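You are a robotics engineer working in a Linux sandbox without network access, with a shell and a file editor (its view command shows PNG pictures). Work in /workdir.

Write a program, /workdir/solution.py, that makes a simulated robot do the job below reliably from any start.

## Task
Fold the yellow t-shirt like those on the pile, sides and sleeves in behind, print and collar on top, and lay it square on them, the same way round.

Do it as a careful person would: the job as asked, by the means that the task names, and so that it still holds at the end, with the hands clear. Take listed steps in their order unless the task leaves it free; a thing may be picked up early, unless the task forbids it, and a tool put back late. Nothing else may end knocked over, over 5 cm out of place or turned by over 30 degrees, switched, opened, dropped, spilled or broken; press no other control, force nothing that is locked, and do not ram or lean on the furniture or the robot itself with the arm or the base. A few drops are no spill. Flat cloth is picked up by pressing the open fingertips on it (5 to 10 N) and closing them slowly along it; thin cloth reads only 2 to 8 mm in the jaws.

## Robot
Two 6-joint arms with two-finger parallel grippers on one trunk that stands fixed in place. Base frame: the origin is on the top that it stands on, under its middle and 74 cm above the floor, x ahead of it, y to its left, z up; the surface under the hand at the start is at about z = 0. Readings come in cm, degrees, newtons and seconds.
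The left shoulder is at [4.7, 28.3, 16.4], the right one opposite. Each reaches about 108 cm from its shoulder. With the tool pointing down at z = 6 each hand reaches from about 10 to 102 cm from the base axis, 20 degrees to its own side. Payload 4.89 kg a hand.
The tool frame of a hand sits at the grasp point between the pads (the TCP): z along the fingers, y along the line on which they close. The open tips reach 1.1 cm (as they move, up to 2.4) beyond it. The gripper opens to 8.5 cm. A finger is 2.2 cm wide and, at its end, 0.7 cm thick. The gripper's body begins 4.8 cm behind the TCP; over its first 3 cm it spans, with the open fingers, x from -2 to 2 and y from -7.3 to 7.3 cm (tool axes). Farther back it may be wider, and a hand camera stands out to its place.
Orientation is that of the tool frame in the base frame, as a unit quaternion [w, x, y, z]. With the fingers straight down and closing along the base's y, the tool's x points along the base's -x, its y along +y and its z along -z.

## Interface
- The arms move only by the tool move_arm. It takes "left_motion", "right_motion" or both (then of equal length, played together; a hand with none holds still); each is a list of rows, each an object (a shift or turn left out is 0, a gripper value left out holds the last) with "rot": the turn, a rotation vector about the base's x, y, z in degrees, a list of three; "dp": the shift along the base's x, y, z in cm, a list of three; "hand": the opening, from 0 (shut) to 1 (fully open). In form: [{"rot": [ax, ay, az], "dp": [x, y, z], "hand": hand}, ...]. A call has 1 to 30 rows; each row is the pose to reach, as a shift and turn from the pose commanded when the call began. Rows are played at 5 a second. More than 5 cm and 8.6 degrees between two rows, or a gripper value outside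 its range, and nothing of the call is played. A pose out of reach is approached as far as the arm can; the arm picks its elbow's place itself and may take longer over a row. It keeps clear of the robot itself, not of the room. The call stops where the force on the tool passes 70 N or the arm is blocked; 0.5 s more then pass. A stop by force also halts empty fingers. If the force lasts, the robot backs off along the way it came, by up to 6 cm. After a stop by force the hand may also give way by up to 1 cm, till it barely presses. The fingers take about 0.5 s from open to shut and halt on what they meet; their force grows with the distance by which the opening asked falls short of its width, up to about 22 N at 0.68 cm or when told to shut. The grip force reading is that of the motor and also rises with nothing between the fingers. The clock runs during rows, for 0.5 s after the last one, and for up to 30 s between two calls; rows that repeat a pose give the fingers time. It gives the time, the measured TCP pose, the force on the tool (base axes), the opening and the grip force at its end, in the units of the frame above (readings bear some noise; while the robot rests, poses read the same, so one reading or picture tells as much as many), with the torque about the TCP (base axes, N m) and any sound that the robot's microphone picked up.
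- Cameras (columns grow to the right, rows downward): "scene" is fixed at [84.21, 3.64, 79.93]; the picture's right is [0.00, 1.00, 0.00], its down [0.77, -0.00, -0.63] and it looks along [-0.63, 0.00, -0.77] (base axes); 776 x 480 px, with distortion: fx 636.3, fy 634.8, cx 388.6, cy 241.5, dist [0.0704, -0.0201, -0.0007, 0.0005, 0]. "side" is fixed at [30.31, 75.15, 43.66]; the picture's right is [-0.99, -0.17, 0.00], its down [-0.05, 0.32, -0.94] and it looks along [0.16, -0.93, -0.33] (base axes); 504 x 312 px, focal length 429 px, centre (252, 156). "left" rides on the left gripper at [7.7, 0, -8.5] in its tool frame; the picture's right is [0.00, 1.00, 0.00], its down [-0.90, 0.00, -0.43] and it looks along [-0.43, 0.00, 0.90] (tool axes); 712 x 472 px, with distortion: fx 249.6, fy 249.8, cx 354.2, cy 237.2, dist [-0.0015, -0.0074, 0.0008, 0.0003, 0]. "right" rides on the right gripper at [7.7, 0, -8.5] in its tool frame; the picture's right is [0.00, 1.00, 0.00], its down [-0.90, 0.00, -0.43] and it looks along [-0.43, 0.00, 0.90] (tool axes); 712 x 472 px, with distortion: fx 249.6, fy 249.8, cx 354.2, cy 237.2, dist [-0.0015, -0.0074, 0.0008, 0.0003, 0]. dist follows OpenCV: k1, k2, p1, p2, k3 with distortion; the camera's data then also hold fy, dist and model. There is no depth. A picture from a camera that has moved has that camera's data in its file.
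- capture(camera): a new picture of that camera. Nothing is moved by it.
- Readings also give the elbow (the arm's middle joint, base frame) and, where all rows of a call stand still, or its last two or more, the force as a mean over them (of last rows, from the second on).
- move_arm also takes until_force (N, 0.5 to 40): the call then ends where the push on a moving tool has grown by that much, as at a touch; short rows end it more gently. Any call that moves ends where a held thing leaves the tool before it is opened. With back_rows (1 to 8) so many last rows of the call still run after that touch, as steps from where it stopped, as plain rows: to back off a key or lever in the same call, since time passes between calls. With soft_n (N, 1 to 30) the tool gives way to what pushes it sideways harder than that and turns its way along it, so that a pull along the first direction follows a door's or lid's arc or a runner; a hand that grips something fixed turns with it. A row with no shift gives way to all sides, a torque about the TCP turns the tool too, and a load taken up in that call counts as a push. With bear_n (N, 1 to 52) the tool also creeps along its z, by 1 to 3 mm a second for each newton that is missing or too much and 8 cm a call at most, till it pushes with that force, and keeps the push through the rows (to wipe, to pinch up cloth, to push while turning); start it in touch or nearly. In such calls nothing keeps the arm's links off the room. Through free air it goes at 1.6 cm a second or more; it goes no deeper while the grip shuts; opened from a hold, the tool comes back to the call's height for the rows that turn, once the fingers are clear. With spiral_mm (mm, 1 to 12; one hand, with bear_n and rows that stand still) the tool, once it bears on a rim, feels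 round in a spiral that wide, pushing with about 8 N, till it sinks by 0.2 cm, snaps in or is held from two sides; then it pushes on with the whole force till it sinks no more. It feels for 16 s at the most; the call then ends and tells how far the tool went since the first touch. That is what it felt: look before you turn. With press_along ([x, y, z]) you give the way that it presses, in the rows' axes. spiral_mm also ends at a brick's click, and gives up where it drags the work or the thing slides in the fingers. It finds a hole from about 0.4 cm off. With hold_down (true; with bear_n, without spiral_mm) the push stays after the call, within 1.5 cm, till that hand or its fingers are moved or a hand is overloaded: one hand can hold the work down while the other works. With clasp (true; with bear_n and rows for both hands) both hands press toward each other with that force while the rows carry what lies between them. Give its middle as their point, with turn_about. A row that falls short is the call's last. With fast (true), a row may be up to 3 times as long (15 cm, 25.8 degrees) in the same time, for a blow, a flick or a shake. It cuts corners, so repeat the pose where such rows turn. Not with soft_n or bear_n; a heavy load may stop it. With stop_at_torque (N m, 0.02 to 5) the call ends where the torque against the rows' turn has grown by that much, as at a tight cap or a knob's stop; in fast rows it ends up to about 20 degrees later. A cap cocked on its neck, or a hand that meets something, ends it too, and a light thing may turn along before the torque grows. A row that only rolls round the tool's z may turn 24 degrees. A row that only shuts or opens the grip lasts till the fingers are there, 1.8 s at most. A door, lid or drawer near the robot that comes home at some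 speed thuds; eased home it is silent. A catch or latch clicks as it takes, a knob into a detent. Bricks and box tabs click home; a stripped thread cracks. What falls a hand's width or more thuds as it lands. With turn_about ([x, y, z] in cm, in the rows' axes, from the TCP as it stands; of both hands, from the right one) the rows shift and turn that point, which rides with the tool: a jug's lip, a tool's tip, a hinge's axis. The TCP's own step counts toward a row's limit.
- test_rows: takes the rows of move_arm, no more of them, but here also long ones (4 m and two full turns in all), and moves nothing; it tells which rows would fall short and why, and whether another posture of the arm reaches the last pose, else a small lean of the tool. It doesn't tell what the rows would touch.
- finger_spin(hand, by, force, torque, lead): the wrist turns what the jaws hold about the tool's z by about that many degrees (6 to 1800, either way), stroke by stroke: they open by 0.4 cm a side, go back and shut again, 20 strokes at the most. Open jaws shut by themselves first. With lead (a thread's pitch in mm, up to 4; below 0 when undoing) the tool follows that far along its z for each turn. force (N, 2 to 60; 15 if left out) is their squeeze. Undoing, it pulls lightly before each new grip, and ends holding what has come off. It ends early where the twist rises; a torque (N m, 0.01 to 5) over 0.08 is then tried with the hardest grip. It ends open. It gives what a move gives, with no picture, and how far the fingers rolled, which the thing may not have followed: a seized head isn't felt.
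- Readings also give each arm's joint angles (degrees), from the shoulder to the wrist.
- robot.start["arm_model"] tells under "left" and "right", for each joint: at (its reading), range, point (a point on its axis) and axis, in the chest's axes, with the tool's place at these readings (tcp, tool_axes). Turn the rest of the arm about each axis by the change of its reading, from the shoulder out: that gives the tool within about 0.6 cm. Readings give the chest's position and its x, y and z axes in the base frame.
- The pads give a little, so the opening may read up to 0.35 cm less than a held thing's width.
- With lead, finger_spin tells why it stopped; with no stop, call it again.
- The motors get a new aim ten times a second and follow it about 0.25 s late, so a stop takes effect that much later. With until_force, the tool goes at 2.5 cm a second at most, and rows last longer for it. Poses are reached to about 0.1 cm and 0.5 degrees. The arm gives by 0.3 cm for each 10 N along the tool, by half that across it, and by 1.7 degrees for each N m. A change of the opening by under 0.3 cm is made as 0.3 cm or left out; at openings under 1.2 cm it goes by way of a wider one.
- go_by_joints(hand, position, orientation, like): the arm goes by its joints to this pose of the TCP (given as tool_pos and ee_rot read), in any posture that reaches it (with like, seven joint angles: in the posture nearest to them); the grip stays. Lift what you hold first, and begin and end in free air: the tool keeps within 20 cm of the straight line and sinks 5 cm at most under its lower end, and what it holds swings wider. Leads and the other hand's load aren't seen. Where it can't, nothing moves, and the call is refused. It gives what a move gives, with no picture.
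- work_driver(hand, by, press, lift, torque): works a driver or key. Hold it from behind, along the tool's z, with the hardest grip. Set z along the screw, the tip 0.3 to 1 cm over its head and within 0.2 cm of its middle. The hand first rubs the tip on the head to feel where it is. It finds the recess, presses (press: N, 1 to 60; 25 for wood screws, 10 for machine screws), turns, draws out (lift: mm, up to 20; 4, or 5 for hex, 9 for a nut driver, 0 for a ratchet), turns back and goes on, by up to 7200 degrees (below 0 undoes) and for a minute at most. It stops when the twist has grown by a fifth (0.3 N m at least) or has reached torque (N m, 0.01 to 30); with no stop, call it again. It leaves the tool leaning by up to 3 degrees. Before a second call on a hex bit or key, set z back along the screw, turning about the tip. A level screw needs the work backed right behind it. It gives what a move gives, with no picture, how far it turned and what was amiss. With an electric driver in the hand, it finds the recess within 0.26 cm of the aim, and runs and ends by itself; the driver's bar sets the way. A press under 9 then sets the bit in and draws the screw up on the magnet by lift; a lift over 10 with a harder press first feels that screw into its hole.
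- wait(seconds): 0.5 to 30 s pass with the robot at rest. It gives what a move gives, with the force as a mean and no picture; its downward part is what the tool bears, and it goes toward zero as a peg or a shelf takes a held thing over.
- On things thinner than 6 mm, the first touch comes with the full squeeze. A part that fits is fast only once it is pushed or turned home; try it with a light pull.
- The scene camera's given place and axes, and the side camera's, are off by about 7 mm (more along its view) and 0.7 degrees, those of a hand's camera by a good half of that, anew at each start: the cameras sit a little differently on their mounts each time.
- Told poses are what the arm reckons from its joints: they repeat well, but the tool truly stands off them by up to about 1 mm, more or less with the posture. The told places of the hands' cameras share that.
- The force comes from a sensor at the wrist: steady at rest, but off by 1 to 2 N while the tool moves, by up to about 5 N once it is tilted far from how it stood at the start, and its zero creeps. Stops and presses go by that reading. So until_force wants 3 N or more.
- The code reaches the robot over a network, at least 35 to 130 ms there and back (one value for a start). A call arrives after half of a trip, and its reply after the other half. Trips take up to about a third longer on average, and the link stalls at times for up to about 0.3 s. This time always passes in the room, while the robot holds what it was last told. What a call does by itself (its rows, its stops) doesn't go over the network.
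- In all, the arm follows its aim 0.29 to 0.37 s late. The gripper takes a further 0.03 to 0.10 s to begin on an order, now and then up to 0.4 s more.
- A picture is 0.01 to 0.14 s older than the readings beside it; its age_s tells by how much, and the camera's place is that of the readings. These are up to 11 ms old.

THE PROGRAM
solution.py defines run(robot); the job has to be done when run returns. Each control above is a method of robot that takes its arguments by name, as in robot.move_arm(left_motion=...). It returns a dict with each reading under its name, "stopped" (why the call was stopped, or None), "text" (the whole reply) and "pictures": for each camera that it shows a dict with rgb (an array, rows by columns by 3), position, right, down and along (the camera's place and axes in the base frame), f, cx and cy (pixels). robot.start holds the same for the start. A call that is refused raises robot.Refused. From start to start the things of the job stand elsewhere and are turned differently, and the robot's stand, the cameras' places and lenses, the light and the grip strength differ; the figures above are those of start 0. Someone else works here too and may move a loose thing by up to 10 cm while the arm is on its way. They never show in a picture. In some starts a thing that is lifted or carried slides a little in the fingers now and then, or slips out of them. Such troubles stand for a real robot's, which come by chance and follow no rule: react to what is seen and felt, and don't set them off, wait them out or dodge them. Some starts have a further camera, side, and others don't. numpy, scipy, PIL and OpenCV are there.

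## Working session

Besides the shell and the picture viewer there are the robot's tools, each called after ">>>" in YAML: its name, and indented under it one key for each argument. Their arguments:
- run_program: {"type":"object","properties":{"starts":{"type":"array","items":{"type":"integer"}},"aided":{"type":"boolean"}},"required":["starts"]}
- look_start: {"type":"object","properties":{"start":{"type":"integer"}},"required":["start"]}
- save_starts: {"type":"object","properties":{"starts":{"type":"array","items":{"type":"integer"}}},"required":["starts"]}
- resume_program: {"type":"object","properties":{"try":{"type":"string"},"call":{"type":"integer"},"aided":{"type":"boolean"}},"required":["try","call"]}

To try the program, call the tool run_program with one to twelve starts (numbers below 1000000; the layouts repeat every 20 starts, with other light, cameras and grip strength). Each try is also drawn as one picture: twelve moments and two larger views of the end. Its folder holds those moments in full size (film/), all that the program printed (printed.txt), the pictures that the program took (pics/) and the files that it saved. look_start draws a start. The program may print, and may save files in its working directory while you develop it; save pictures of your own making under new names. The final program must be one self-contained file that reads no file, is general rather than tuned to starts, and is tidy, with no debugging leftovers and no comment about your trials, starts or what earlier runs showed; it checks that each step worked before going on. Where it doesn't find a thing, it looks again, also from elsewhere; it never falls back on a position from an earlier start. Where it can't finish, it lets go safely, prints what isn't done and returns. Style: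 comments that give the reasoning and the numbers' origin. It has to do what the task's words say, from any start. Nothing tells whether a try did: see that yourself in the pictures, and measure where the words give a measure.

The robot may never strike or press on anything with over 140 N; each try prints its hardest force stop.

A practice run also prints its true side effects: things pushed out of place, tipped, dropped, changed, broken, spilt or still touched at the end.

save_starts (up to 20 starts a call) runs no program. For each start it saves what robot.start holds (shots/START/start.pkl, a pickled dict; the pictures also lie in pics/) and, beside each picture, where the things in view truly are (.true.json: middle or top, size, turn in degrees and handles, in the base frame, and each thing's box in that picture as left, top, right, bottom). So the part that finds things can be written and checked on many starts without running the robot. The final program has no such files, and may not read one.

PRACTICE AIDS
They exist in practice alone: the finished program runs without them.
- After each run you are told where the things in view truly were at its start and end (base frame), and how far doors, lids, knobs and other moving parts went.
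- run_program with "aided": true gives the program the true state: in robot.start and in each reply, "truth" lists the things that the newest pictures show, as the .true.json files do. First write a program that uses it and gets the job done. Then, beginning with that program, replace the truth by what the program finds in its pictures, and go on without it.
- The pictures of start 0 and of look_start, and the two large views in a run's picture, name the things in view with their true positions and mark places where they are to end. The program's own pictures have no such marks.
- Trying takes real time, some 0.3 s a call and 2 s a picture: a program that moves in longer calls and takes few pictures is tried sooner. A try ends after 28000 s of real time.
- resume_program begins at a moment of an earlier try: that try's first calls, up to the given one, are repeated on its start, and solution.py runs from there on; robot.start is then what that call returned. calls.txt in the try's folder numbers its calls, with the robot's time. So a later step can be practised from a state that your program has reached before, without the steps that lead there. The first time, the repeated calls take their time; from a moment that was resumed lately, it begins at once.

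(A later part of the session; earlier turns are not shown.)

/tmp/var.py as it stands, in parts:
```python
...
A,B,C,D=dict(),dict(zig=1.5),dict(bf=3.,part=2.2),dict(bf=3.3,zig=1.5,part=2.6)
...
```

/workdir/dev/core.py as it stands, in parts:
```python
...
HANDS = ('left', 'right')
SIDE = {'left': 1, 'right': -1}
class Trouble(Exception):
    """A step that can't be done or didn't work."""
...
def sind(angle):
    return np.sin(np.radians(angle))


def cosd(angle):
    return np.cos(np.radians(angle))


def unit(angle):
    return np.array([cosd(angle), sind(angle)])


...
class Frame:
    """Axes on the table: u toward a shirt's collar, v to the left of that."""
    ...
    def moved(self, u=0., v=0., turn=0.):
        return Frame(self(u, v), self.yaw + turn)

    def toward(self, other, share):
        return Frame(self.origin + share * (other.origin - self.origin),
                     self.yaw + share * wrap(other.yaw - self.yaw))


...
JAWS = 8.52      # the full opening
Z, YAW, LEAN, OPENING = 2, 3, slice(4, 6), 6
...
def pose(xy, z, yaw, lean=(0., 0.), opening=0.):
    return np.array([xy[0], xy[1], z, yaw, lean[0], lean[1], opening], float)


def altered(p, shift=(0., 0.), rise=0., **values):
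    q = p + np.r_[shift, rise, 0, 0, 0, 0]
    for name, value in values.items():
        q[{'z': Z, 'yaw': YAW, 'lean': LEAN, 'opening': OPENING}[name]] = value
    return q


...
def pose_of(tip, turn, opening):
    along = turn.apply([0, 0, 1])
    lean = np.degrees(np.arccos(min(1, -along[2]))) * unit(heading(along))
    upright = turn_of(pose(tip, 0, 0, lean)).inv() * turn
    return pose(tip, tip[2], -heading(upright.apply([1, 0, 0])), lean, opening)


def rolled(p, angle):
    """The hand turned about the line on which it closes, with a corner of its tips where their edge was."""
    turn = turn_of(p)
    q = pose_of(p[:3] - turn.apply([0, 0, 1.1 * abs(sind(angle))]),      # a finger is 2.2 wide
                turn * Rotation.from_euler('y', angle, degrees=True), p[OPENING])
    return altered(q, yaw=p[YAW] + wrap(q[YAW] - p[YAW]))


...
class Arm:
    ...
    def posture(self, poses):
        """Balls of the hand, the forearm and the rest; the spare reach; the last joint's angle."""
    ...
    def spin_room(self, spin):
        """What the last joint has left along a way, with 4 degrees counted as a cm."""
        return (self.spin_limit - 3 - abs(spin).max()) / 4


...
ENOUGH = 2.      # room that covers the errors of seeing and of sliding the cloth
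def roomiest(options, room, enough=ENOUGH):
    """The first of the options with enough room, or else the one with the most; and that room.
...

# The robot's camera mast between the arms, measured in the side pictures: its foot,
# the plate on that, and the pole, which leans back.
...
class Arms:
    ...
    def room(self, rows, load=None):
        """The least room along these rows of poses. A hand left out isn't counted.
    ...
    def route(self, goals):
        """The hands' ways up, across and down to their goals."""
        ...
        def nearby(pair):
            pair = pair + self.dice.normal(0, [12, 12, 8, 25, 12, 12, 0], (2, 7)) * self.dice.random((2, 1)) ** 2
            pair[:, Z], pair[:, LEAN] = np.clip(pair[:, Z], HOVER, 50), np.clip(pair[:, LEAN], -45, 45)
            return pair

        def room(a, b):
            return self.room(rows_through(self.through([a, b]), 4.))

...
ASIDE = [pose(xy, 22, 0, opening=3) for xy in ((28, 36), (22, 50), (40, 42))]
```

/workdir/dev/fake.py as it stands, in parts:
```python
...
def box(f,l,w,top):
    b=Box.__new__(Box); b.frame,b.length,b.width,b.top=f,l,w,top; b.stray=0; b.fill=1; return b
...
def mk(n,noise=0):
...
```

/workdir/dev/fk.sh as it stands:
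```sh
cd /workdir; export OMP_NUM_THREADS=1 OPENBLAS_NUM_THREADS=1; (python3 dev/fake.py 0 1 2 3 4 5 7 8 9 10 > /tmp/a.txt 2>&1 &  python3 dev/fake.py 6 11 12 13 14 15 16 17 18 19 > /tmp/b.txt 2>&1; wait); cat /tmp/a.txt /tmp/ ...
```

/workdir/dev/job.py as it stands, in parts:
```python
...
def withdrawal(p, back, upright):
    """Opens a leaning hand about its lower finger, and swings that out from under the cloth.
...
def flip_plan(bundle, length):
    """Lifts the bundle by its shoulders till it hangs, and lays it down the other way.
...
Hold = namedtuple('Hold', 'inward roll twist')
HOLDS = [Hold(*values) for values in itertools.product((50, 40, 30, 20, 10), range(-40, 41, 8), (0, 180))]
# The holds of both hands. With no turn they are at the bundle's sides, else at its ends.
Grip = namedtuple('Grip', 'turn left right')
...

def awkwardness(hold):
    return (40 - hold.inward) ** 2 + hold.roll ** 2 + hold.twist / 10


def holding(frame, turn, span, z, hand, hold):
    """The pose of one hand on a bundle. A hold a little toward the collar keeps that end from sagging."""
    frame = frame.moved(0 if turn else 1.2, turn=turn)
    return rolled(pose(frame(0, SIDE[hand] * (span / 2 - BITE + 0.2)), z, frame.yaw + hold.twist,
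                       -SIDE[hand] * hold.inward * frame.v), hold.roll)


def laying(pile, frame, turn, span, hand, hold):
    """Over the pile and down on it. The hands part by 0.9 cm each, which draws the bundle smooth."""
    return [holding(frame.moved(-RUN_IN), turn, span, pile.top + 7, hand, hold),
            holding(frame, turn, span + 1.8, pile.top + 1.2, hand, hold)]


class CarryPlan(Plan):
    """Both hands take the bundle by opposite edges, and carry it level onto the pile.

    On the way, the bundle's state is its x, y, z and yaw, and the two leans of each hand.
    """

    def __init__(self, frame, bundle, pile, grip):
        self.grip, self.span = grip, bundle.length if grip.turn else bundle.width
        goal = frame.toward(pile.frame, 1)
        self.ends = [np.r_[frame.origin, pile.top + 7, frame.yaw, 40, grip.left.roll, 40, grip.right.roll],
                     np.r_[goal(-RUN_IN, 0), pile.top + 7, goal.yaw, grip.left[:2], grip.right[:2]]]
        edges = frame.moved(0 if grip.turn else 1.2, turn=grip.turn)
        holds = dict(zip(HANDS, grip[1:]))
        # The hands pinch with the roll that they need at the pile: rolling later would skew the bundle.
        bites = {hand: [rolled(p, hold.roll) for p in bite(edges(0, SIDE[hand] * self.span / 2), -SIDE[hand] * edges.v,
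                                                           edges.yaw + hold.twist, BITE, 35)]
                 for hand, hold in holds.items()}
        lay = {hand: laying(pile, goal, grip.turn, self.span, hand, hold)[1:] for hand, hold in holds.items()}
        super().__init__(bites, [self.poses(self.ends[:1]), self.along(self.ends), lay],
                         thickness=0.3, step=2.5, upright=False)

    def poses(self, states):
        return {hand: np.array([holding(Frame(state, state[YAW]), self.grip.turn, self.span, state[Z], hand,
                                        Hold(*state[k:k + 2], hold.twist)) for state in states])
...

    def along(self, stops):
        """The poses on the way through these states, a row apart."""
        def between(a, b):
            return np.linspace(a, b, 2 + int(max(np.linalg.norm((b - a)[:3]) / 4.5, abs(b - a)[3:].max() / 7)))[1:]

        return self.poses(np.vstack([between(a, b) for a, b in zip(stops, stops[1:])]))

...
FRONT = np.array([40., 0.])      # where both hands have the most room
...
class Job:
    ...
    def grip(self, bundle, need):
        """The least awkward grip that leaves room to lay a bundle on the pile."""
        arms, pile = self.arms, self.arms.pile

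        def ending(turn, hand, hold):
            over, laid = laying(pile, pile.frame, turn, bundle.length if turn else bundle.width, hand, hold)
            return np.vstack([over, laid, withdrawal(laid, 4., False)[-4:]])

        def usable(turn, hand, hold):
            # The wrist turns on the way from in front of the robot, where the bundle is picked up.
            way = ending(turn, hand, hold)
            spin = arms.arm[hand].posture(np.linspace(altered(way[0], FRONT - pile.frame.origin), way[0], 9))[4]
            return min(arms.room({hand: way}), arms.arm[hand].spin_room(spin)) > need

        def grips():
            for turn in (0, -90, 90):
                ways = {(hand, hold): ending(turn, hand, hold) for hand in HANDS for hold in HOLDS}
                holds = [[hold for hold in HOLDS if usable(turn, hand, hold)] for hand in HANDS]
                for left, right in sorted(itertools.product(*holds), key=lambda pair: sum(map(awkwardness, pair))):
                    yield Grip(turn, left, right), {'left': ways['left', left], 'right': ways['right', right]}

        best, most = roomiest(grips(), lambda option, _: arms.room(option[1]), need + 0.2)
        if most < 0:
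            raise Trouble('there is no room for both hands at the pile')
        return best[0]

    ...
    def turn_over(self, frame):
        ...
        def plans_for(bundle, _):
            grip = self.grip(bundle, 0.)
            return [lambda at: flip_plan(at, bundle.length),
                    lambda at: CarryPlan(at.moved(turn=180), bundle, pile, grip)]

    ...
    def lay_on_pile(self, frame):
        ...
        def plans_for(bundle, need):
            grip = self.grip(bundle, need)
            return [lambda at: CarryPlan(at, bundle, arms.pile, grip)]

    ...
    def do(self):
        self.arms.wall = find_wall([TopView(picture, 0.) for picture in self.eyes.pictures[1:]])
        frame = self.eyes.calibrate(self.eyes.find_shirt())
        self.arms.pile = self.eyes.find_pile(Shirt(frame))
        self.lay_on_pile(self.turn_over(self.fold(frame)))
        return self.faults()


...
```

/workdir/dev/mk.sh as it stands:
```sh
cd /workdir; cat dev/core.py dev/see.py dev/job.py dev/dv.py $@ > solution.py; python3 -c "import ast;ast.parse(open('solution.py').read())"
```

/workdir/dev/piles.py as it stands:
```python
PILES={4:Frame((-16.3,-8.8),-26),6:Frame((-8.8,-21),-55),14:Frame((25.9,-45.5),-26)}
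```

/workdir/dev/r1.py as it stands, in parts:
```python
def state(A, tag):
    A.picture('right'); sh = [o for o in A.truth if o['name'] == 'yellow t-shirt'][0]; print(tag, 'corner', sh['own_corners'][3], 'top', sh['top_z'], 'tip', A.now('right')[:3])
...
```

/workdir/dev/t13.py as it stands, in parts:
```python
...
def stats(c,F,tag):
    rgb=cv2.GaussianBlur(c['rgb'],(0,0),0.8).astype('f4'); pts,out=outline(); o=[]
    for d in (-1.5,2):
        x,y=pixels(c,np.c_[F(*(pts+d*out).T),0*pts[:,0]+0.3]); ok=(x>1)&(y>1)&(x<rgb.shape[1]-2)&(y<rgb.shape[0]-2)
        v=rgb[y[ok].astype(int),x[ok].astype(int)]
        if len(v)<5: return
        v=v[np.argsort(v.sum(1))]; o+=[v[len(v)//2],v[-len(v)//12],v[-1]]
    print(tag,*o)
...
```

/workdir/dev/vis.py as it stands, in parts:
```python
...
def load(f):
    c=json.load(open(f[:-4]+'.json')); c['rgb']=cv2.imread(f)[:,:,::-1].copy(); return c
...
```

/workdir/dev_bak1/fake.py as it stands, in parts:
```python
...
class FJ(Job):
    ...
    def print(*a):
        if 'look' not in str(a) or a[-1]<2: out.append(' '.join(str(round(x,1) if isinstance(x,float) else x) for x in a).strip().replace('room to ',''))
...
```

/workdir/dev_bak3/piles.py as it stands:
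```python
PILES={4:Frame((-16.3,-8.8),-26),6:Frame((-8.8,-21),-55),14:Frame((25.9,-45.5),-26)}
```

```bash
cd /workdir && cat > dev/b1.py <<'E'
import sys; sys.argv,args=sys.argv[:1],sys.argv[1:]
src=open('dev/fake.py').read().split("if __name__")[0]; exec(src)
_fw=find_way; stats=[]
def find_way(start,goal,nearby,room,dice):
    c=[0]
    def nb(x): c[0]+=1; return nearby(x)
    t=time.time()
    try: w=_fw(start,goal,nb,room,dice)
    except Trouble: stats.append((c[0],'FAIL',start.shape)); raise
    if c[0]: stats.append((c[0],'carry' if start.ndim==1 else 'route'))
    if c[0]>300 and os.environ.get('SHOW'):
        print('   turns',c[0],'t',round(time.time()-t),'rooms',round(room(start,start),1),round(room(goal,goal),1),[round(room(a,b),1) for a,b in zip(w,w[1:])])
        for s in w: print('     ',*np.atleast_2d(s))
    return w
for a in args:
    n,k=map(int,a.split(':')); stats.clear(); t=time.time(); j=mk(n,k); j.arms.dice=np.random.default_rng(k)
    try: j.do(); r='ok'
    except Trouble as e: r='TROUBLE '+str(e)
    print(a,r,[s for s in stats if s[0]>40],'cpu',round(time.time()-t),flush=True)
E
export OMP_NUM_THREADS=1 OPENBLAS_NUM_THREADS=1; (SHOW=1 python3 dev/b1.py 4:1 4:2 > /tmp/a.txt 2>&1 & python3 dev/b1.py 0:1 1:1 2:1 3:1 5:1 6:1 7:1 8:1 9:1 10:1 11:1 12:1 13:1 14:1 15:1 16:1 17:1 18:1 19:1 > /tmp/b.txt 2>&1; wait); cat /tmp/a.txt /tmp/b.txt
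```

```text
   turns 4824 t 30 rooms 7.5 5.2 [1.1, 0.9, 4.1]
      [28. 36. 22.  0.  0.  0.  3.] [29.7 11.6 34.1 37.5 -6.3 -4.9  8.5]
      [28.9 26.  23.9 14.9  0.8 -2.   3. ] [ -6.8 -13.4  35.  180.2   2.   -9.7   8.5]
      [ 41.8  18.9  26.8  18.2 -13.2   3.4   3. ] [-19.   -9.5  25.1 180.3   3.2  -0.7   8.5]
      [28. 36. 22.  0.  0.  0.  3.] [-21.8 -10.6  24.1 199.3   7.5   2.6   8.5]
   turns 1452 t 10 rooms 5.2 7.5 [3.4, 1.7, 3.5]
      [28. 36. 22.  0.  0.  0.  3.] [ -21.8  -10.6   24.1 -160.7    7.5    2.6    8.5]
      [ 30.5  43.2  30.5 -18.    2.8  16.8   3. ] [ -11.5   -7.7   15.2 -287.6    6.4    2.2    8.5]
      [22.  39.9 26.5 -4.4  3.2 21.4  3. ] [  20.3  -19.1   17.7 -276.8   -5.1  -11.5    8.5]
      [28. 36. 22.  0.  0.  0.  3.] [  28.6    3.    34.1 -412.5   -4.9    6.3    8.5]
   turns 4117 t 20 rooms 2.4 5.2 [1.9, 1.0, 1.5]
      [ 38.8  17.5  12.  -59.7   0.    0.    2.9] [ 45.9   5.4  12.  120.3   0.    0.    2.9]
      [ 35.8  52.9  12.1 -26.3  25.6  -1.8   3. ] [ -4.7 -13.4  20.4 171.4 -16.3  -0.5   7.6]
      [ 36.2  42.4  21.1 -15.7  15.  -14.5   3. ] [-18.6  -5.9  12.  154.8  -8.5   3.8   7.6]
      [28. 36. 22.  0.  0.  0.  3.] [-21.8 -10.6  24.1 199.3   7.5   2.6   8.5]
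   turns 1449 t 7 rooms 5.2 7.5 [4.4, 1.7, 2.9]
      [28. 36. 22.  0.  0.  0.  3.] [ -21.8  -10.6   24.1 -160.7    7.5    2.6    8.5]
      [ 38.4  19.5  32.4  -0.7 -19.2  11.2   3. ] [ -17.   -16.5   13.1 -243.     4.1  -10.9    8.5]
      [24.7 30.5 26.4  4.4 -9.8  5.7  3. ] [  -2.5  -14.    14.1 -240.    -0.5   -9.     8.5]
      [28. 36. 22. -0.  0.  0.  3.] [  38.3    9.1   24.1 -329.7   -6.9   -4.     8.5]
4:1 ok [(4824, 'route'), (1452, 'route'), (4117, 'route'), (1449, 'route'), (51, 'carry')] cpu 107
   turns 3178 t 18 rooms 7.5 5.2 [1.4, 1.2, 4.6]
      [28. 36. 22.  0.  0.  0.  3.] [29.6 12.2 34.1 38.2 -6.3 -4.9  8.5]
      [32.3 39.5 16.6 -9.5  3.4  7.   3. ] [ -4.  -17.7  15.8 146.4   0.2 -15.9   8.5]
      [29.2 35.2 21.9  6.9 -1.4 -2.3  3. ] [-19.   -8.3  24.9 196.3  12.3  -4.    8.5]
      [28. 36. 22.  0.  0.  0.  3.] [-22.1 -11.   24.1 198.6   7.6   2.5   8.5]
   turns 730 t 4 rooms 5.2 7.5 [3.5, 2.0, 7.5]
      [28. 36. 22.  0.  0.  0.  3.] [ -22.1  -11.    24.1 -161.4    7.6    2.5    8.5]
      [41.  20.5 20.8 24.6  2.  -3.6  3. ] [ -21.2   -8.    12.  -365.3  -21.3    4.8    8.5]
      [ 37.9  27.5  12.   24.    1.2 -14.7   3. ] [  11.7  -18.3   16.6 -366.7  -19.6   -7.6    8.5]
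      [28. 36. 22.  0.  0.  0.  3.] [  28.6    3.7   34.1 -411.8   -4.9    6.3    8.5]
   turns 3764 t 19 rooms 2.4 5.2 [1.8, 2.1, 3.5]
      [ 45.   26.4  12.  -60.4   0.    0.    2.9] [ 51.9  14.3  12.  119.6   0.    0.    2.9]
      [ 37.2  22.5  16.  -36.9 -12.3  18.7   3. ] [  2.  -12.5  12.  167.   36.9  13.    6.9]
      [29.7 28.  15.4 -9.5 -4.   5.1  3. ] [ -2.6 -10.5  17.3 164.7  42.    9.1   6.8]
      [28. 36. 22. -0.  0.  0.  3.] [-22.1 -11.   24.1 198.6   7.6   2.5   8.5]
   turns 1405 t 6 rooms 5.2 7.5 [2.3, 1.9, 6.3]
      [28. 36. 22.  0.  0.  0.  3.] [ -22.1  -11.    24.1 -161.4    7.6    2.5    8.5]
      [34.6 40.5 27.6 -5.  11.6 -7.7  3. ] [  -7.4  -13.3   12.  -226.6   35.4   -9.9    8.5]
      [32.1 36.3 17.9  2.7  8.9 -4.6  3. ] [  11.2  -12.4   12.9 -224.4   16.6    4.3    8.5]
      [28. 36. 22.  0.  0.  0.  3.] [  44.3   18.    24.1 -330.4   -7.    -3.9    8.5]
4:2 ok [(3178, 'route'), (730, 'route'), (3764, 'route'), (1405, 'route'), (55, 'carry')] cpu 104
0:1 ok [] cpu 3
1:1 ok [] cpu 4
2:1 ok [] cpu 4
3:1 ok [] cpu 7
5:1 ok [] cpu 7
6:1 ok [(188, 'carry'), (128, 'route')] cpu 67
7:1 ok [] cpu 3
8:1 ok [] cpu 3
9:1 ok [] cpu 7
10:1 ok [] cpu 2
11:1 ok [] cpu 3
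12:1 ok [] cpu 3
13:1 ok [] cpu 3
14:1 ok [] cpu 7
15:1 ok [] cpu 3
16:1 ok [] cpu 3
17:1 ok [] cpu 3
18:1 ok [] cpu 3
19:1 ok [] cpu 3
```

```bash
cd /workdir && cat > dev/b2.py <<'E'
import sys; sys.argv,args=sys.argv[:1],sys.argv[1:]
exec(open('dev/fake.py').read().split("if __name__")[0])
j=mk(4); A=j.arms; A.pile=box(Frame((-16.9,-9.06),-27.1),18.1,16.7,4.1)
def vp(c,yaw,h): way=unit(yaw); lean=-8; return pose(np.array(c)+(7.7*cosd(lean)+10.9*sind(lean))*way,h-10.9*cosd(lean)+7.7*sind(lean),yaw,lean*way,JAWS)
S=pose((-19.3,-9.4),26.7,12.7,(2*unit(12.7)*0+0,)[0]*0+np.zeros(2),JAWS)
p=json.load(open(sorted(glob.glob('runs/047_start44/pics/*_right.json'))[-1]))
M=np.array([[0,1,0],[-.9,0,-.43],[-.43,0,.9]]); R=Rotation.from_matrix((np.linalg.inv(M)@np.array([p['right'],p['down'],p['along']])).T)
S=pose_of(np.array([-19.3,-9.4,26.7]),R,JAWS); G=vp((25.18,7.25),-53.19,46); G0=vp((25.18,7.25),36.8,46)
S0=pose((-20.4,-4),28.6,29.6,S[LEAN],JAWS)
print(S,A.room({'left':ASIDE[0],'right':S}),G,A.room({'left':ASIDE[0],'right':G}))
if os.environ.get('X'): exec(open(os.environ['X']).read())
_fw=find_way; c=[0]
def find_way(start,goal,nearby,room,dice):
    def rm(a,b): c[0]+=1; return room(a,b)
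    w=_fw(start,goal,nearby,rm,dice); find_way.last=[round(room(a,b),1) for a,b in zip(w,w[1:])]; find_way.way=w; return w
for k in range(*map(int,args)):
    for a,b in ((S,G),):
        A.dice=np.random.default_rng(k); A.now=lambda h:{'left':ASIDE[0],'right':a}[h]; c[0]=0; t=time.time()
        try: A.route({'left':ASIDE[0],'right':b}); r=find_way.last
        except Trouble: r='FAIL'
        print(k,c[0],r,round(time.time()-t),flush=True)
        if os.environ.get('SHOW') and r!='FAIL':
            for s in find_way.way: print('      ',s[1])
E
export OMP_NUM_THREADS=1 OPENBLAS_NUM_THREADS=1; (SHOW=1 python3 dev/b2.py 0 4 > /tmp/a.txt 2>&1 & python3 dev/b2.py 4 10 > /tmp/b.txt 2>&1; wait); cat /tmp/a.txt /tmp/b.txt
```

```text
[-19.3  -9.4  26.7  12.7   9.8   2.1   8.5] 4.890294163311836 [ 28.8   2.4  34.1 -53.2  -4.8   6.4   8.5] 7.4644710085897366
0 1984 [4.5, 1.8, 3.9] 10
       [-19.3  -9.4  26.7  12.7   9.8   2.1   8.5]
       [-18.6 -12.3  43.7   6.8   9.1  -4.5   8.5]
       [  7.3 -17.2  42.3  -5.7   3.7 -16.1   8.5]
       [ 28.8   2.4  34.1 -53.2  -4.8   6.4   8.5]
1 2818 [2.0, 1.8, 6.7] 14
       [-19.3  -9.4  26.7  12.7   9.8   2.1   8.5]
       [  1.9 -20.3  15.7  21.7  25.7 -23.9   8.5]
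       [  8.4 -25.1  19.   -7.8   6.1 -30.6   8.5]
       [ 28.8   2.4  34.1 -53.2  -4.8   6.4   8.5]
2 842 [3.4, 1.9, 3.6] 4
       [-19.3  -9.4  26.7  12.7   9.8   2.1   8.5]
       [-11.4  -7.6  14.8  32.   15.4  -1.5   8.5]
       [  7.9 -18.6  12.   10.5   4.2 -11.6   8.5]
       [ 28.8   2.4  34.1 -53.2  -4.8   6.4   8.5]
3 5022 [4.2, 1.3, 6.9] 20
       [-19.3  -9.4  26.7  12.7   9.8   2.1   8.5]
       [-11.3 -18.4  14.8   8.2  13.2 -18.8   8.5]
       [ 11.  -12.3  24.7  30.3   4.2  -7.7   8.5]
       [ 28.8   2.4  34.1 -53.2  -4.8   6.4   8.5]
[-19.3  -9.4  26.7  12.7   9.8   2.1   8.5] 4.890294163311836 [ 28.8   2.4  34.1 -53.2  -4.8   6.4   8.5] 7.4644710085897366
4 4762 [2.7, 1.2, 2.3, 4.1] 20
5 5695 [1.0, 2.0] 22
6 6688 [0.8, 0.8, 5.1] 26
7 5407 [2.0, 1.2, 7.2] 21
8 6758 [1.8, 1.0, 4.7] 27
9 2306 [2.7, 1.7, 3.5] 7
```

```bash
cd /workdir && cat > /tmp/x1.py <<'E'
def find_way(start, goal, nearby, room, dice):
    need = min(ENOUGH, room(start, start) - 0.3, room(goal, goal) - 0.3)
    if room(start, goal) >= need:
        return [start, goal]
    best = (-np.inf, None)
    for need in np.linspace(need, min(need, 0), 30):
        way = [start, *map(nearby, np.linspace(start, goal, 5)[1:-1]), goal]
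        rooms = [room(a, b) for a, b in zip(way, way[1:])]
        for _ in range(400):
            if min(rooms) >= need:
                break
            k = np.clip(np.argmin(rooms) + dice.integers(2), 1, len(way) - 2)
            stop = nearby(way[k])
            new = [room(way[k - 1], stop), room(stop, way[k + 1])]
            if min(new) > min(rooms[k - 1:k + 1]):
                way[k], rooms[k - 1:k + 1] = stop, new
        if min(rooms) > best[0]:
            best = (min(rooms), way)
        if best[0] >= need:
            return best[1]
    raise Trouble('there is no free way for the arms')
E
export OMP_NUM_THREADS=1 OPENBLAS_NUM_THREADS=1; (X=/tmp/x1.py SHOW=1 python3 dev/b2.py 0 4 > /tmp/a.txt 2>&1 & X=/tmp/x1.py python3 dev/b2.py 4 14 > /tmp/b.txt 2>&1; wait); cat /tmp/a.txt /tmp/b.txt
```

```text
[-19.3  -9.4  26.7  12.7   9.8   2.1   8.5] 4.890294163311836 [ 28.8   2.4  34.1 -53.2  -4.8   6.4   8.5] 7.4644710085897366
0 4217 [2.5, 1.7, 3.7, 6.8] 20
       [-19.3  -9.4  26.7  12.7   9.8   2.1   8.5]
       [-10.8 -14.7  46.8  13.   12.9  -9.7   8.5]
       [  5.3 -10.2  24.1 -22.5 -12.4  -8.1   8.5]
       [ 15.6  -0.8  30.7 -38.7   0.9   6.    8.5]
       [ 28.8   2.4  34.1 -53.2  -4.8   6.4   8.5]
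1 3707 [2.1, 2.2, 7.3, 7.5] 15
       [-19.3  -9.4  26.7  12.7   9.8   2.1   8.5]
       [-12.6 -19.   46.6 -32.6   1.  -17.7   8.5]
       [37.8 12.9 27.6 53.1 19.2 36.4  8.5]
       [  4.1  -9.8  42.5 -46.4 -12.1   3.4   8.5]
       [ 28.8   2.4  34.1 -53.2  -4.8   6.4   8.5]
2 1369 [2.0, 2.2, 5.5, 6.6] 6
       [-19.3  -9.4  26.7  12.7   9.8   2.1   8.5]
       [  1.2 -14.9  12.7  47.2  18.5 -11.2   8.5]
       [ 16.6  -4.   29.3 -39.2  -8.4  16.7   8.5]
       [ 16.7  -1.3  32.7 -37.3  -0.7   4.7   8.5]
       [ 28.8   2.4  34.1 -53.2  -4.8   6.4   8.5]
3 309 [2.0, 2.1, 9.4, 4.8] 2
       [-19.3  -9.4  26.7  12.7   9.8   2.1   8.5]
       [-12.8 -16.5  49.4  20.1   8.2  -6.6   8.5]
       [26.2  6.6 36.  -8.1 -8.4 11.2  8.5]
       [ 17.3  -0.1  36.9 -38.8  -5.7   7.3   8.5]
       [ 28.8   2.4  34.1 -53.2  -4.8   6.4   8.5]
[-19.3  -9.4  26.7  12.7   9.8   2.1   8.5] 4.890294163311836 [ 28.8   2.4  34.1 -53.2  -4.8   6.4   8.5] 7.4644710085897366
4 1911 [3.2, 4.0, 2.2, 3.0] 11
5 587 [2.1, 2.6, 8.3, 7.5] 3
6 1331 [2.0, 1.9, 10.7, 7.5] 7
7 5601 [1.6, 1.8, 7.7, 7.5] 30
8 627 [2.1, 2.4, 7.2, 3.0] 2
9 589 [3.4, 2.2, 2.1, 6.0] 3
10 2749 [2.7, 2.1, 7.4, 7.4] 12
11 271 [4.0, 2.1, 5.2, 6.5] 1
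12 287 [3.6, 2.4, 3.0, 2.9] 1
13 2619 [4.1, 1.8, 2.9, 7.5] 11
```

```bash
cd /workdir && rm -rf dev_bak4 && mkdir dev_bak4 && cp dev/core.py dev/see.py dev/job.py dev/dv.py dev_bak4/ && python3 - <<'E'
s=open('dev/core.py').read()
a=s.index('def find_way('); b=s.index("# The robot's camera mast")
s=s[:a]+'''def find_way(start, goal, nearby, room, dice):
    """Bends the straight way at random, and keeps each bend that widens its tightest leg.

    room tells the least room on a leg. A way can get stuck on the wrong side of something,
    so the search begins anew again and again, and each time less room will do.
    """
    need = min(ENOUGH, room(start, start) - 0.3, room(goal, goal) - 0.3)
    if room(start, goal) >= need:
        return [start, goal]
    for need in np.linspace(need, min(need, 0), 40):
        way = [start, *map(nearby, np.linspace(start, goal, 5)[1:-1]), goal]
        rooms = [room(a, b) for a, b in zip(way, way[1:])]
        for _ in range(400):
            if min(rooms) >= need:
                for k in (3, 2, 1):      # stops that aren't needed are left out
                    if room(way[k - 1], way[k + 1]) >= need:
                        del way[k]
                return way
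            k = np.clip(np.argmin(rooms) + dice.integers(2), 1, 3)
            stop = nearby(way[k])
            beside = [room(way[k - 1], stop), room(stop, way[k + 1])]
            if min(beside) > min(rooms):
                way[k], rooms[k - 1:k + 1] = stop, beside
    raise Trouble('there is no free way for the arms')


'''+s[b:]
open('dev/core.py','w').write(s)

s=open('dev/job.py').read()
a=s.index("# The holds of both hands."); b=s.index("    def along(self, stops):")
s=s[:a]+'''

def awkwardness(hold):
    return (40 - hold.inward) ** 2 + hold.roll ** 2 + hold.twist / 10


class Edges:
    """Two opposite edges by which a bundle is carried: with no turn its sides, else its ends."""

    def __init__(self, bundle, turn):
        self.turn, self.span = turn, bundle.length if turn else bundle.width
        # A pinch at the collar goes deeper than the others, to take in the hem as well.
        self.inset = {hand: 5.8 if SIDE[hand] * turn < 0 else 4. for hand in HANDS}
        # Held by its sides, the bundle sags at both ends. A hold ahead of its middle keeps the collar
        # up, and running in toward the collar as it comes down keeps the fold from tucking under.
        self.ahead, self.run_in, self.drop = (0., 0., 0.8) if turn else (1.2, 2.2, 1.2)

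    def bite(self, frame, hand, hold):
        """The hand pinches with the roll that it needs at the pile: rolling later would skew the bundle."""
        at = frame.moved(self.ahead, turn=self.turn)
        return [rolled(p, hold.roll) for p in bite(at(0, SIDE[hand] * self.span / 2), -SIDE[hand] * at.v,
                                                   at.yaw + hold.twist, self.inset[hand], 35)]

    def holding(self, frame, z, hand, hold, out=0.):
        at = frame.moved(self.ahead, turn=self.turn)
        return rolled(pose(at(0, SIDE[hand] * (self.span / 2 - self.inset[hand] + 0.2 + out)), z,
                           at.yaw + hold.twist, -SIDE[hand] * hold.inward * at.v), hold.roll)

    def laying(self, frame, top, hand, hold):
        """Over the pile and down on it. The hands part by 0.9 cm each, which draws the bundle smooth."""
        return [self.holding(frame.moved(-self.run_in), top + 7, hand, hold),
                self.holding(frame, top + self.drop, hand, hold, 0.9)]


Grip = namedtuple('Grip', 'edges left right')


class CarryPlan(Plan):
    """Both hands take the bundle by opposite edges, and carry it level onto the pile.

    On the way, the bundle's state is its x, y, z and yaw, and the two leans of each hand.
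    """

    def __init__(self, frame, pile, grip):
        self.edges, self.holds = grip.edges, {'left': grip.left, 'right': grip.right}
        goal = frame.toward(pile.frame, 1)
        self.ends = [np.r_[frame.origin, pile.top + 7, frame.yaw, 40, grip.left.roll, 40, grip.right.roll],
                     np.r_[goal(-self.edges.run_in, 0), pile.top + 7, goal.yaw, grip.left[:2], grip.right[:2]]]
        bites = {hand: self.edges.bite(frame, hand, hold) for hand, hold in self.holds.items()}
        lay = {hand: self.edges.laying(goal, pile.top, hand, hold)[1:] for hand, hold in self.holds.items()}
        super().__init__(bites, [self.poses(self.ends[:1]), self.along(self.ends), lay],
                         thickness=0.3, step=2.5, upright=False)

    def poses(self, states):
        return {hand: np.array([self.edges.holding(Frame(state, state[YAW]), state[Z], hand,
                                                   Hold(*state[k:k + 2], self.holds[hand].twist)) for state in states])
                for hand, k in zip(HANDS, (4, 6))}

'''+s[b:]
old=s[s.index("        def ending(turn, hand, hold):"):s.index("        best, most = roomiest(grips()")]
new='''        def ending(edges, hand, hold):
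            over, laid = edges.laying(pile.frame, pile.top, hand, hold)
            return np.vstack([over, laid, withdrawal(laid, 4., False)[-4:]])

        def usable(hand, way):
            # The wrist turns on the way from in front of the robot, where the bundle is picked up.
            spin = arms.arm[hand].posture(np.linspace(altered(way[0], FRONT - pile.frame.origin), way[0], 9))[4]
            return min(arms.room({hand: way}), arms.arm[hand].spin_room(spin)) > need

        def grips():
            for edges in (Edges(bundle, turn) for turn in (0, -90, 90)):
                ways = {(hand, hold): ending(edges, hand, hold) for hand in HANDS for hold in HOLDS}
                holds = [[hold for hold in HOLDS if usable(hand, ways[hand, hold])] for hand in HANDS]
                for left, right in sorted(itertools.product(*holds), key=lambda pair: sum(map(awkwardness, pair))):
                    yield Grip(edges, left, right), {'left': ways['left', left], 'right': ways['right', right]}

'''
s=s.replace(old,new)
s=s.replace('''            return [lambda at: flip_plan(at, bundle.length),
                    lambda at: CarryPlan(at.moved(turn=180), bundle, pile, grip)]''','''            return [lambda at: flip_plan(at, bundle.length), lambda at: CarryPlan(at.moved(turn=180), pile, grip)]''')
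s=s.replace("CarryPlan(at, bundle, arms.pile, grip)","CarryPlan(at, arms.pile, grip)")
open('dev/job.py','w').write(s)
E
sed -i 's/r\.turn/r.edges.turn/' dev/dv.py dev/fake.py; grep -n "BITE\|RUN_IN\|grip.turn" dev/*.py | grep -v "dev/[a-z][0-9]" ; awk 'length>120{print FILENAME": "FNR}' dev/core.py dev/see.py dev/job.py; sh dev/fk.sh
```

```text
0 [39.1  5.6] 12 | 3.2 | 2.6 | 2.4 | slide2 [48.  9.] 152 | 2.4 | grip 0 (40, 0, 0) (40, 0, 0) | 3.5 | pot 21 rows 708 cpu 3
1 [36.8 14.2] 1 | slide3 [39.  9.] 25 | 2.9 | 2.3 | 2.4 | slide2 [48. 12.] 174 | 2.4 | grip 0 (40, 0, 0) (40, 0, 0) | 6.8 | pot 22 rows 752 cpu 3
2 [46.8 -4.6] 9 | 6.6 | 4.7 | 2.4 | slide2 [48. -3.] 163 | 2.4 | grip 0 (40, 0, 0) (40, 0, 0) | 6.8 | pot 99 rows 709 cpu 3
3 [32.8 -5.9] 2 | slide3 [39. -6.] -6 | 2.5 | 1.9 | 0.7 | slide2 [42. -6.] -137 | 2.4 | grip 0 (40, -16, 180) (40, 8, 0) | 0.4 | pot 18 rows 785 cpu 7
4 [24.9  7.2] -53 | slide3 none | slide1 [39.  6.] -13 | 3.0 | slide2 [27.  3.] -61 | 2.1 | 0.7 | slide2 [33.  6.] -150 | 2.4 | grip -90 (40, 0, 0) (40, 0, 180) | 1.2 | pot 20 rows 1010 cpu 84
5 [43.9 11.2] -2 | slide3 [45.  9.] -2 | 4.3 | 2.1 | 2.4 | slide2 [48.  9.] -152 | 2.0 | grip 0 (40, -16, 180) (30, 8, 0) | 0.4 | pot 99 rows 794 cpu 7
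7 [38.  11.8] 1 | slide3 [39.  6.] 9 | 2.7 | 2.9 | 2.4 | slide2 [48.  9.] 176 | 2.4 | grip 0 (40, 0, 0) (40, 0, 0) | 3.7 | pot 23 rows 759 cpu 3
8 [37.8  1.9] 8 | 2.0 | 0.9 | 2.4 | slide2 [48.  3.] -144 | 2.4 | grip 0 (40, -16, 180) (40, 0, 0) | 1.1 | pot 16 rows 710 cpu 3
9 [31.5 -5.4] 8 | slide3 [39. -3.] -0 | 3.2 | 2.2 | 0.8 | slide2 [42. -3.] -137 | 2.4 | grip 0 (40, -8, 180) (40, 0, 0) | 0.7 | pot 15 rows 789 cpu 7
10 [41.6  3.7] 20 | 4.4 | 3.1 | 2.4 | slide2 [48.  6.] 160 | 2.4 | grip 0 (40, 0, 0) (40, 0, 0) | 6.8 | pot 22 rows 712 cpu 2
6 [28.7  4.1] -68 | slide3 none | slide1 [42. 12.] -12 | 2.2 | slide2 [36. 12.] 28 | 1.1 | 2.4 | slide2 [45. 18.] -163 | 1.2 | grip 0 (40, 0, 0) (40, 0, 180) | 1.1 | pot 9 rows 920 cpu 65
11 [30.  -2.7] -8 | slide3 [39. -3.] 0 | 3.2 | 2.2 | 2.4 | slide2 [42. -3.] 171 | 2.4 | grip 0 (40, 0, 0) (40, 0, 0) | 5.5 | pot 20 rows 765 cpu 4
12 [40.2  9.5] -15 | slide3 [45.  9.] -7 | 4.8 | 2.1 | 2.4 | slide2 [51.  9.] 145 | 2.1 | grip 0 (40, 0, 0) (10, 24, 0) | 0.8 | pot 19 rows 779 cpu 3
13 [32.1 -3.2] -7 | slide3 [39. -3.] -7 | 2.3 | 2.6 | 2.4 | slide2 [45. -3.] -173 | 2.1 | grip 0 (40, 0, 180) (40, 0, 0) | 0.4 | pot 99 rows 788 cpu 2
14 [30.6 -8.4] 7 | slide3 [42. -6.] -1 | 3.0 | 3.3 | 2.4 | slide2 [45. -6.] 154 | 2.3 | grip 0 (40, 24, 0) (10, 16, 0) | 0.5 | pot 17 rows 781 cpu 6
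15 [35.7 -1.4] 1 | slide3 [39.  0.] 1 | 2.4 | 2.2 | 2.4 | slide2 [48.  0.] 168 | 2.4 | grip 0 (40, 0, 0) (40, 0, 0) | 6.8 | pot 19 rows 764 cpu 2
16 [34.9 -6.6] -2 | slide3 [39. -6.] -10 | 2.8 | 2.1 | 2.4 | slide2 [48. -9.] -151 | 2.4 | grip 0 (40, -8, 180) (40, 0, 0) | 0.9 | pot 22 rows 786 cpu 3
17 [35.8  1.5] -12 | slide3 [39.  0.] -4 | 2.1 | 3.0 | 2.4 | slide2 [48.  0.] -156 | 2.4 | grip 0 (40, -8, 180) (40, 0, 0) | 0.7 | pot 21 rows 783 cpu 2
18 [38.8 -4. ] -23 | 1.3 | 1.6 | 2.4 | slide2 [45. -9.] -172 | 2.1 | grip 0 (30, -8, 180) (40, 0, 0) | 0.7 | pot 99 rows 755 cpu 4
19 [43.2 -3.5] -9 | 6.1 | 5.8 | 2.4 | slide2 [51. -6.] -143 | 2.4 | grip 0 (40, 0, 0) (40, 0, 0) | 6.8 | pot 99 rows 705 cpu 3
```

```bash
cd /workdir && export OMP_NUM_THREADS=1 OPENBLAS_NUM_THREADS=1; (timeout 570 python3 dev/b1.py 4:1 4:2 4:3 4:4 4:5 4:6 > /tmp/a.txt 2>&1 & timeout 570 python3 dev/b1.py 6:1 6:2 6:3 6:4 4:7 4:8 4:9 > /tmp/b.txt 2>&1; wait); cat /tmp/a.txt /tmp/b.txt
```

```text
4:1 ok [(1849, 'route'), (1465, 'route'), (365, 'route'), (968, 'route'), (43, 'carry'), (83, 'route')] cpu 116
4:2 ok [(2608, 'route'), (951, 'route'), (414, 'route'), (532, 'route'), (737, 'route'), (215, 'carry')] cpu 127
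4:3 ok [(136, 'route'), (1356, 'route'), (157, 'route'), (771, 'route'), (102, 'carry'), (42, 'route')] cpu 88
4:4 ok [(631, 'route'), (1941, 'route'), (348, 'route'), (1921, 'route'), (45, 'carry')] cpu 116
4:5 ok [(291, 'route'), (187, 'route'), (43, 'route'), (1459, 'route'), (299, 'route'), (47, 'carry')] cpu 81
6:1 ok [(76, 'carry'), (75, 'route')] cpu 77
6:2 ok [(46, 'route')] cpu 82
6:3 ok [(171, 'carry')] cpu 69
6:4 ok [(248, 'carry'), (52, 'route')] cpu 76
4:7 ok [(1927, 'route'), (1112, 'route'), (45, 'route'), (45, 'route'), (672, 'route'), (4526, 'route'), (849, 'carry')] cpu 195
```

```bash
cd /workdir && cat dev/core.py dev/see.py dev/job.py > solution.py && python3 -c "import solution" && (python3 -m pyflakes solution.py 2>/dev/null; true) && wc -l solution.py && sed -n '/^# How a hand holds an edge/,/^class Edges/p' solution.py; ls runs/047_start4
```

```text
1312 solution.py
# How a hand holds an edge of the bundle: its lean inward, its roll along that edge, and
# its twist (with 180 the camera is on the other side). About 40 degrees inward keeps the
# edge flattest; the others are for piles that leave no room for that.
Hold = namedtuple('Hold', 'inward roll twist')
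HOLDS = [Hold(*values) for values in itertools.product((50, 40, 30, 20, 10), range(-40, 41, 8), (0, 180))]


def awkwardness(hold):
    return (40 - hold.inward) ** 2 + hold.roll ** 2 + hold.twist / 10


class Edges:
calls.txt
film
film.png
log.txt
pics
printed.txt
solution.py
```

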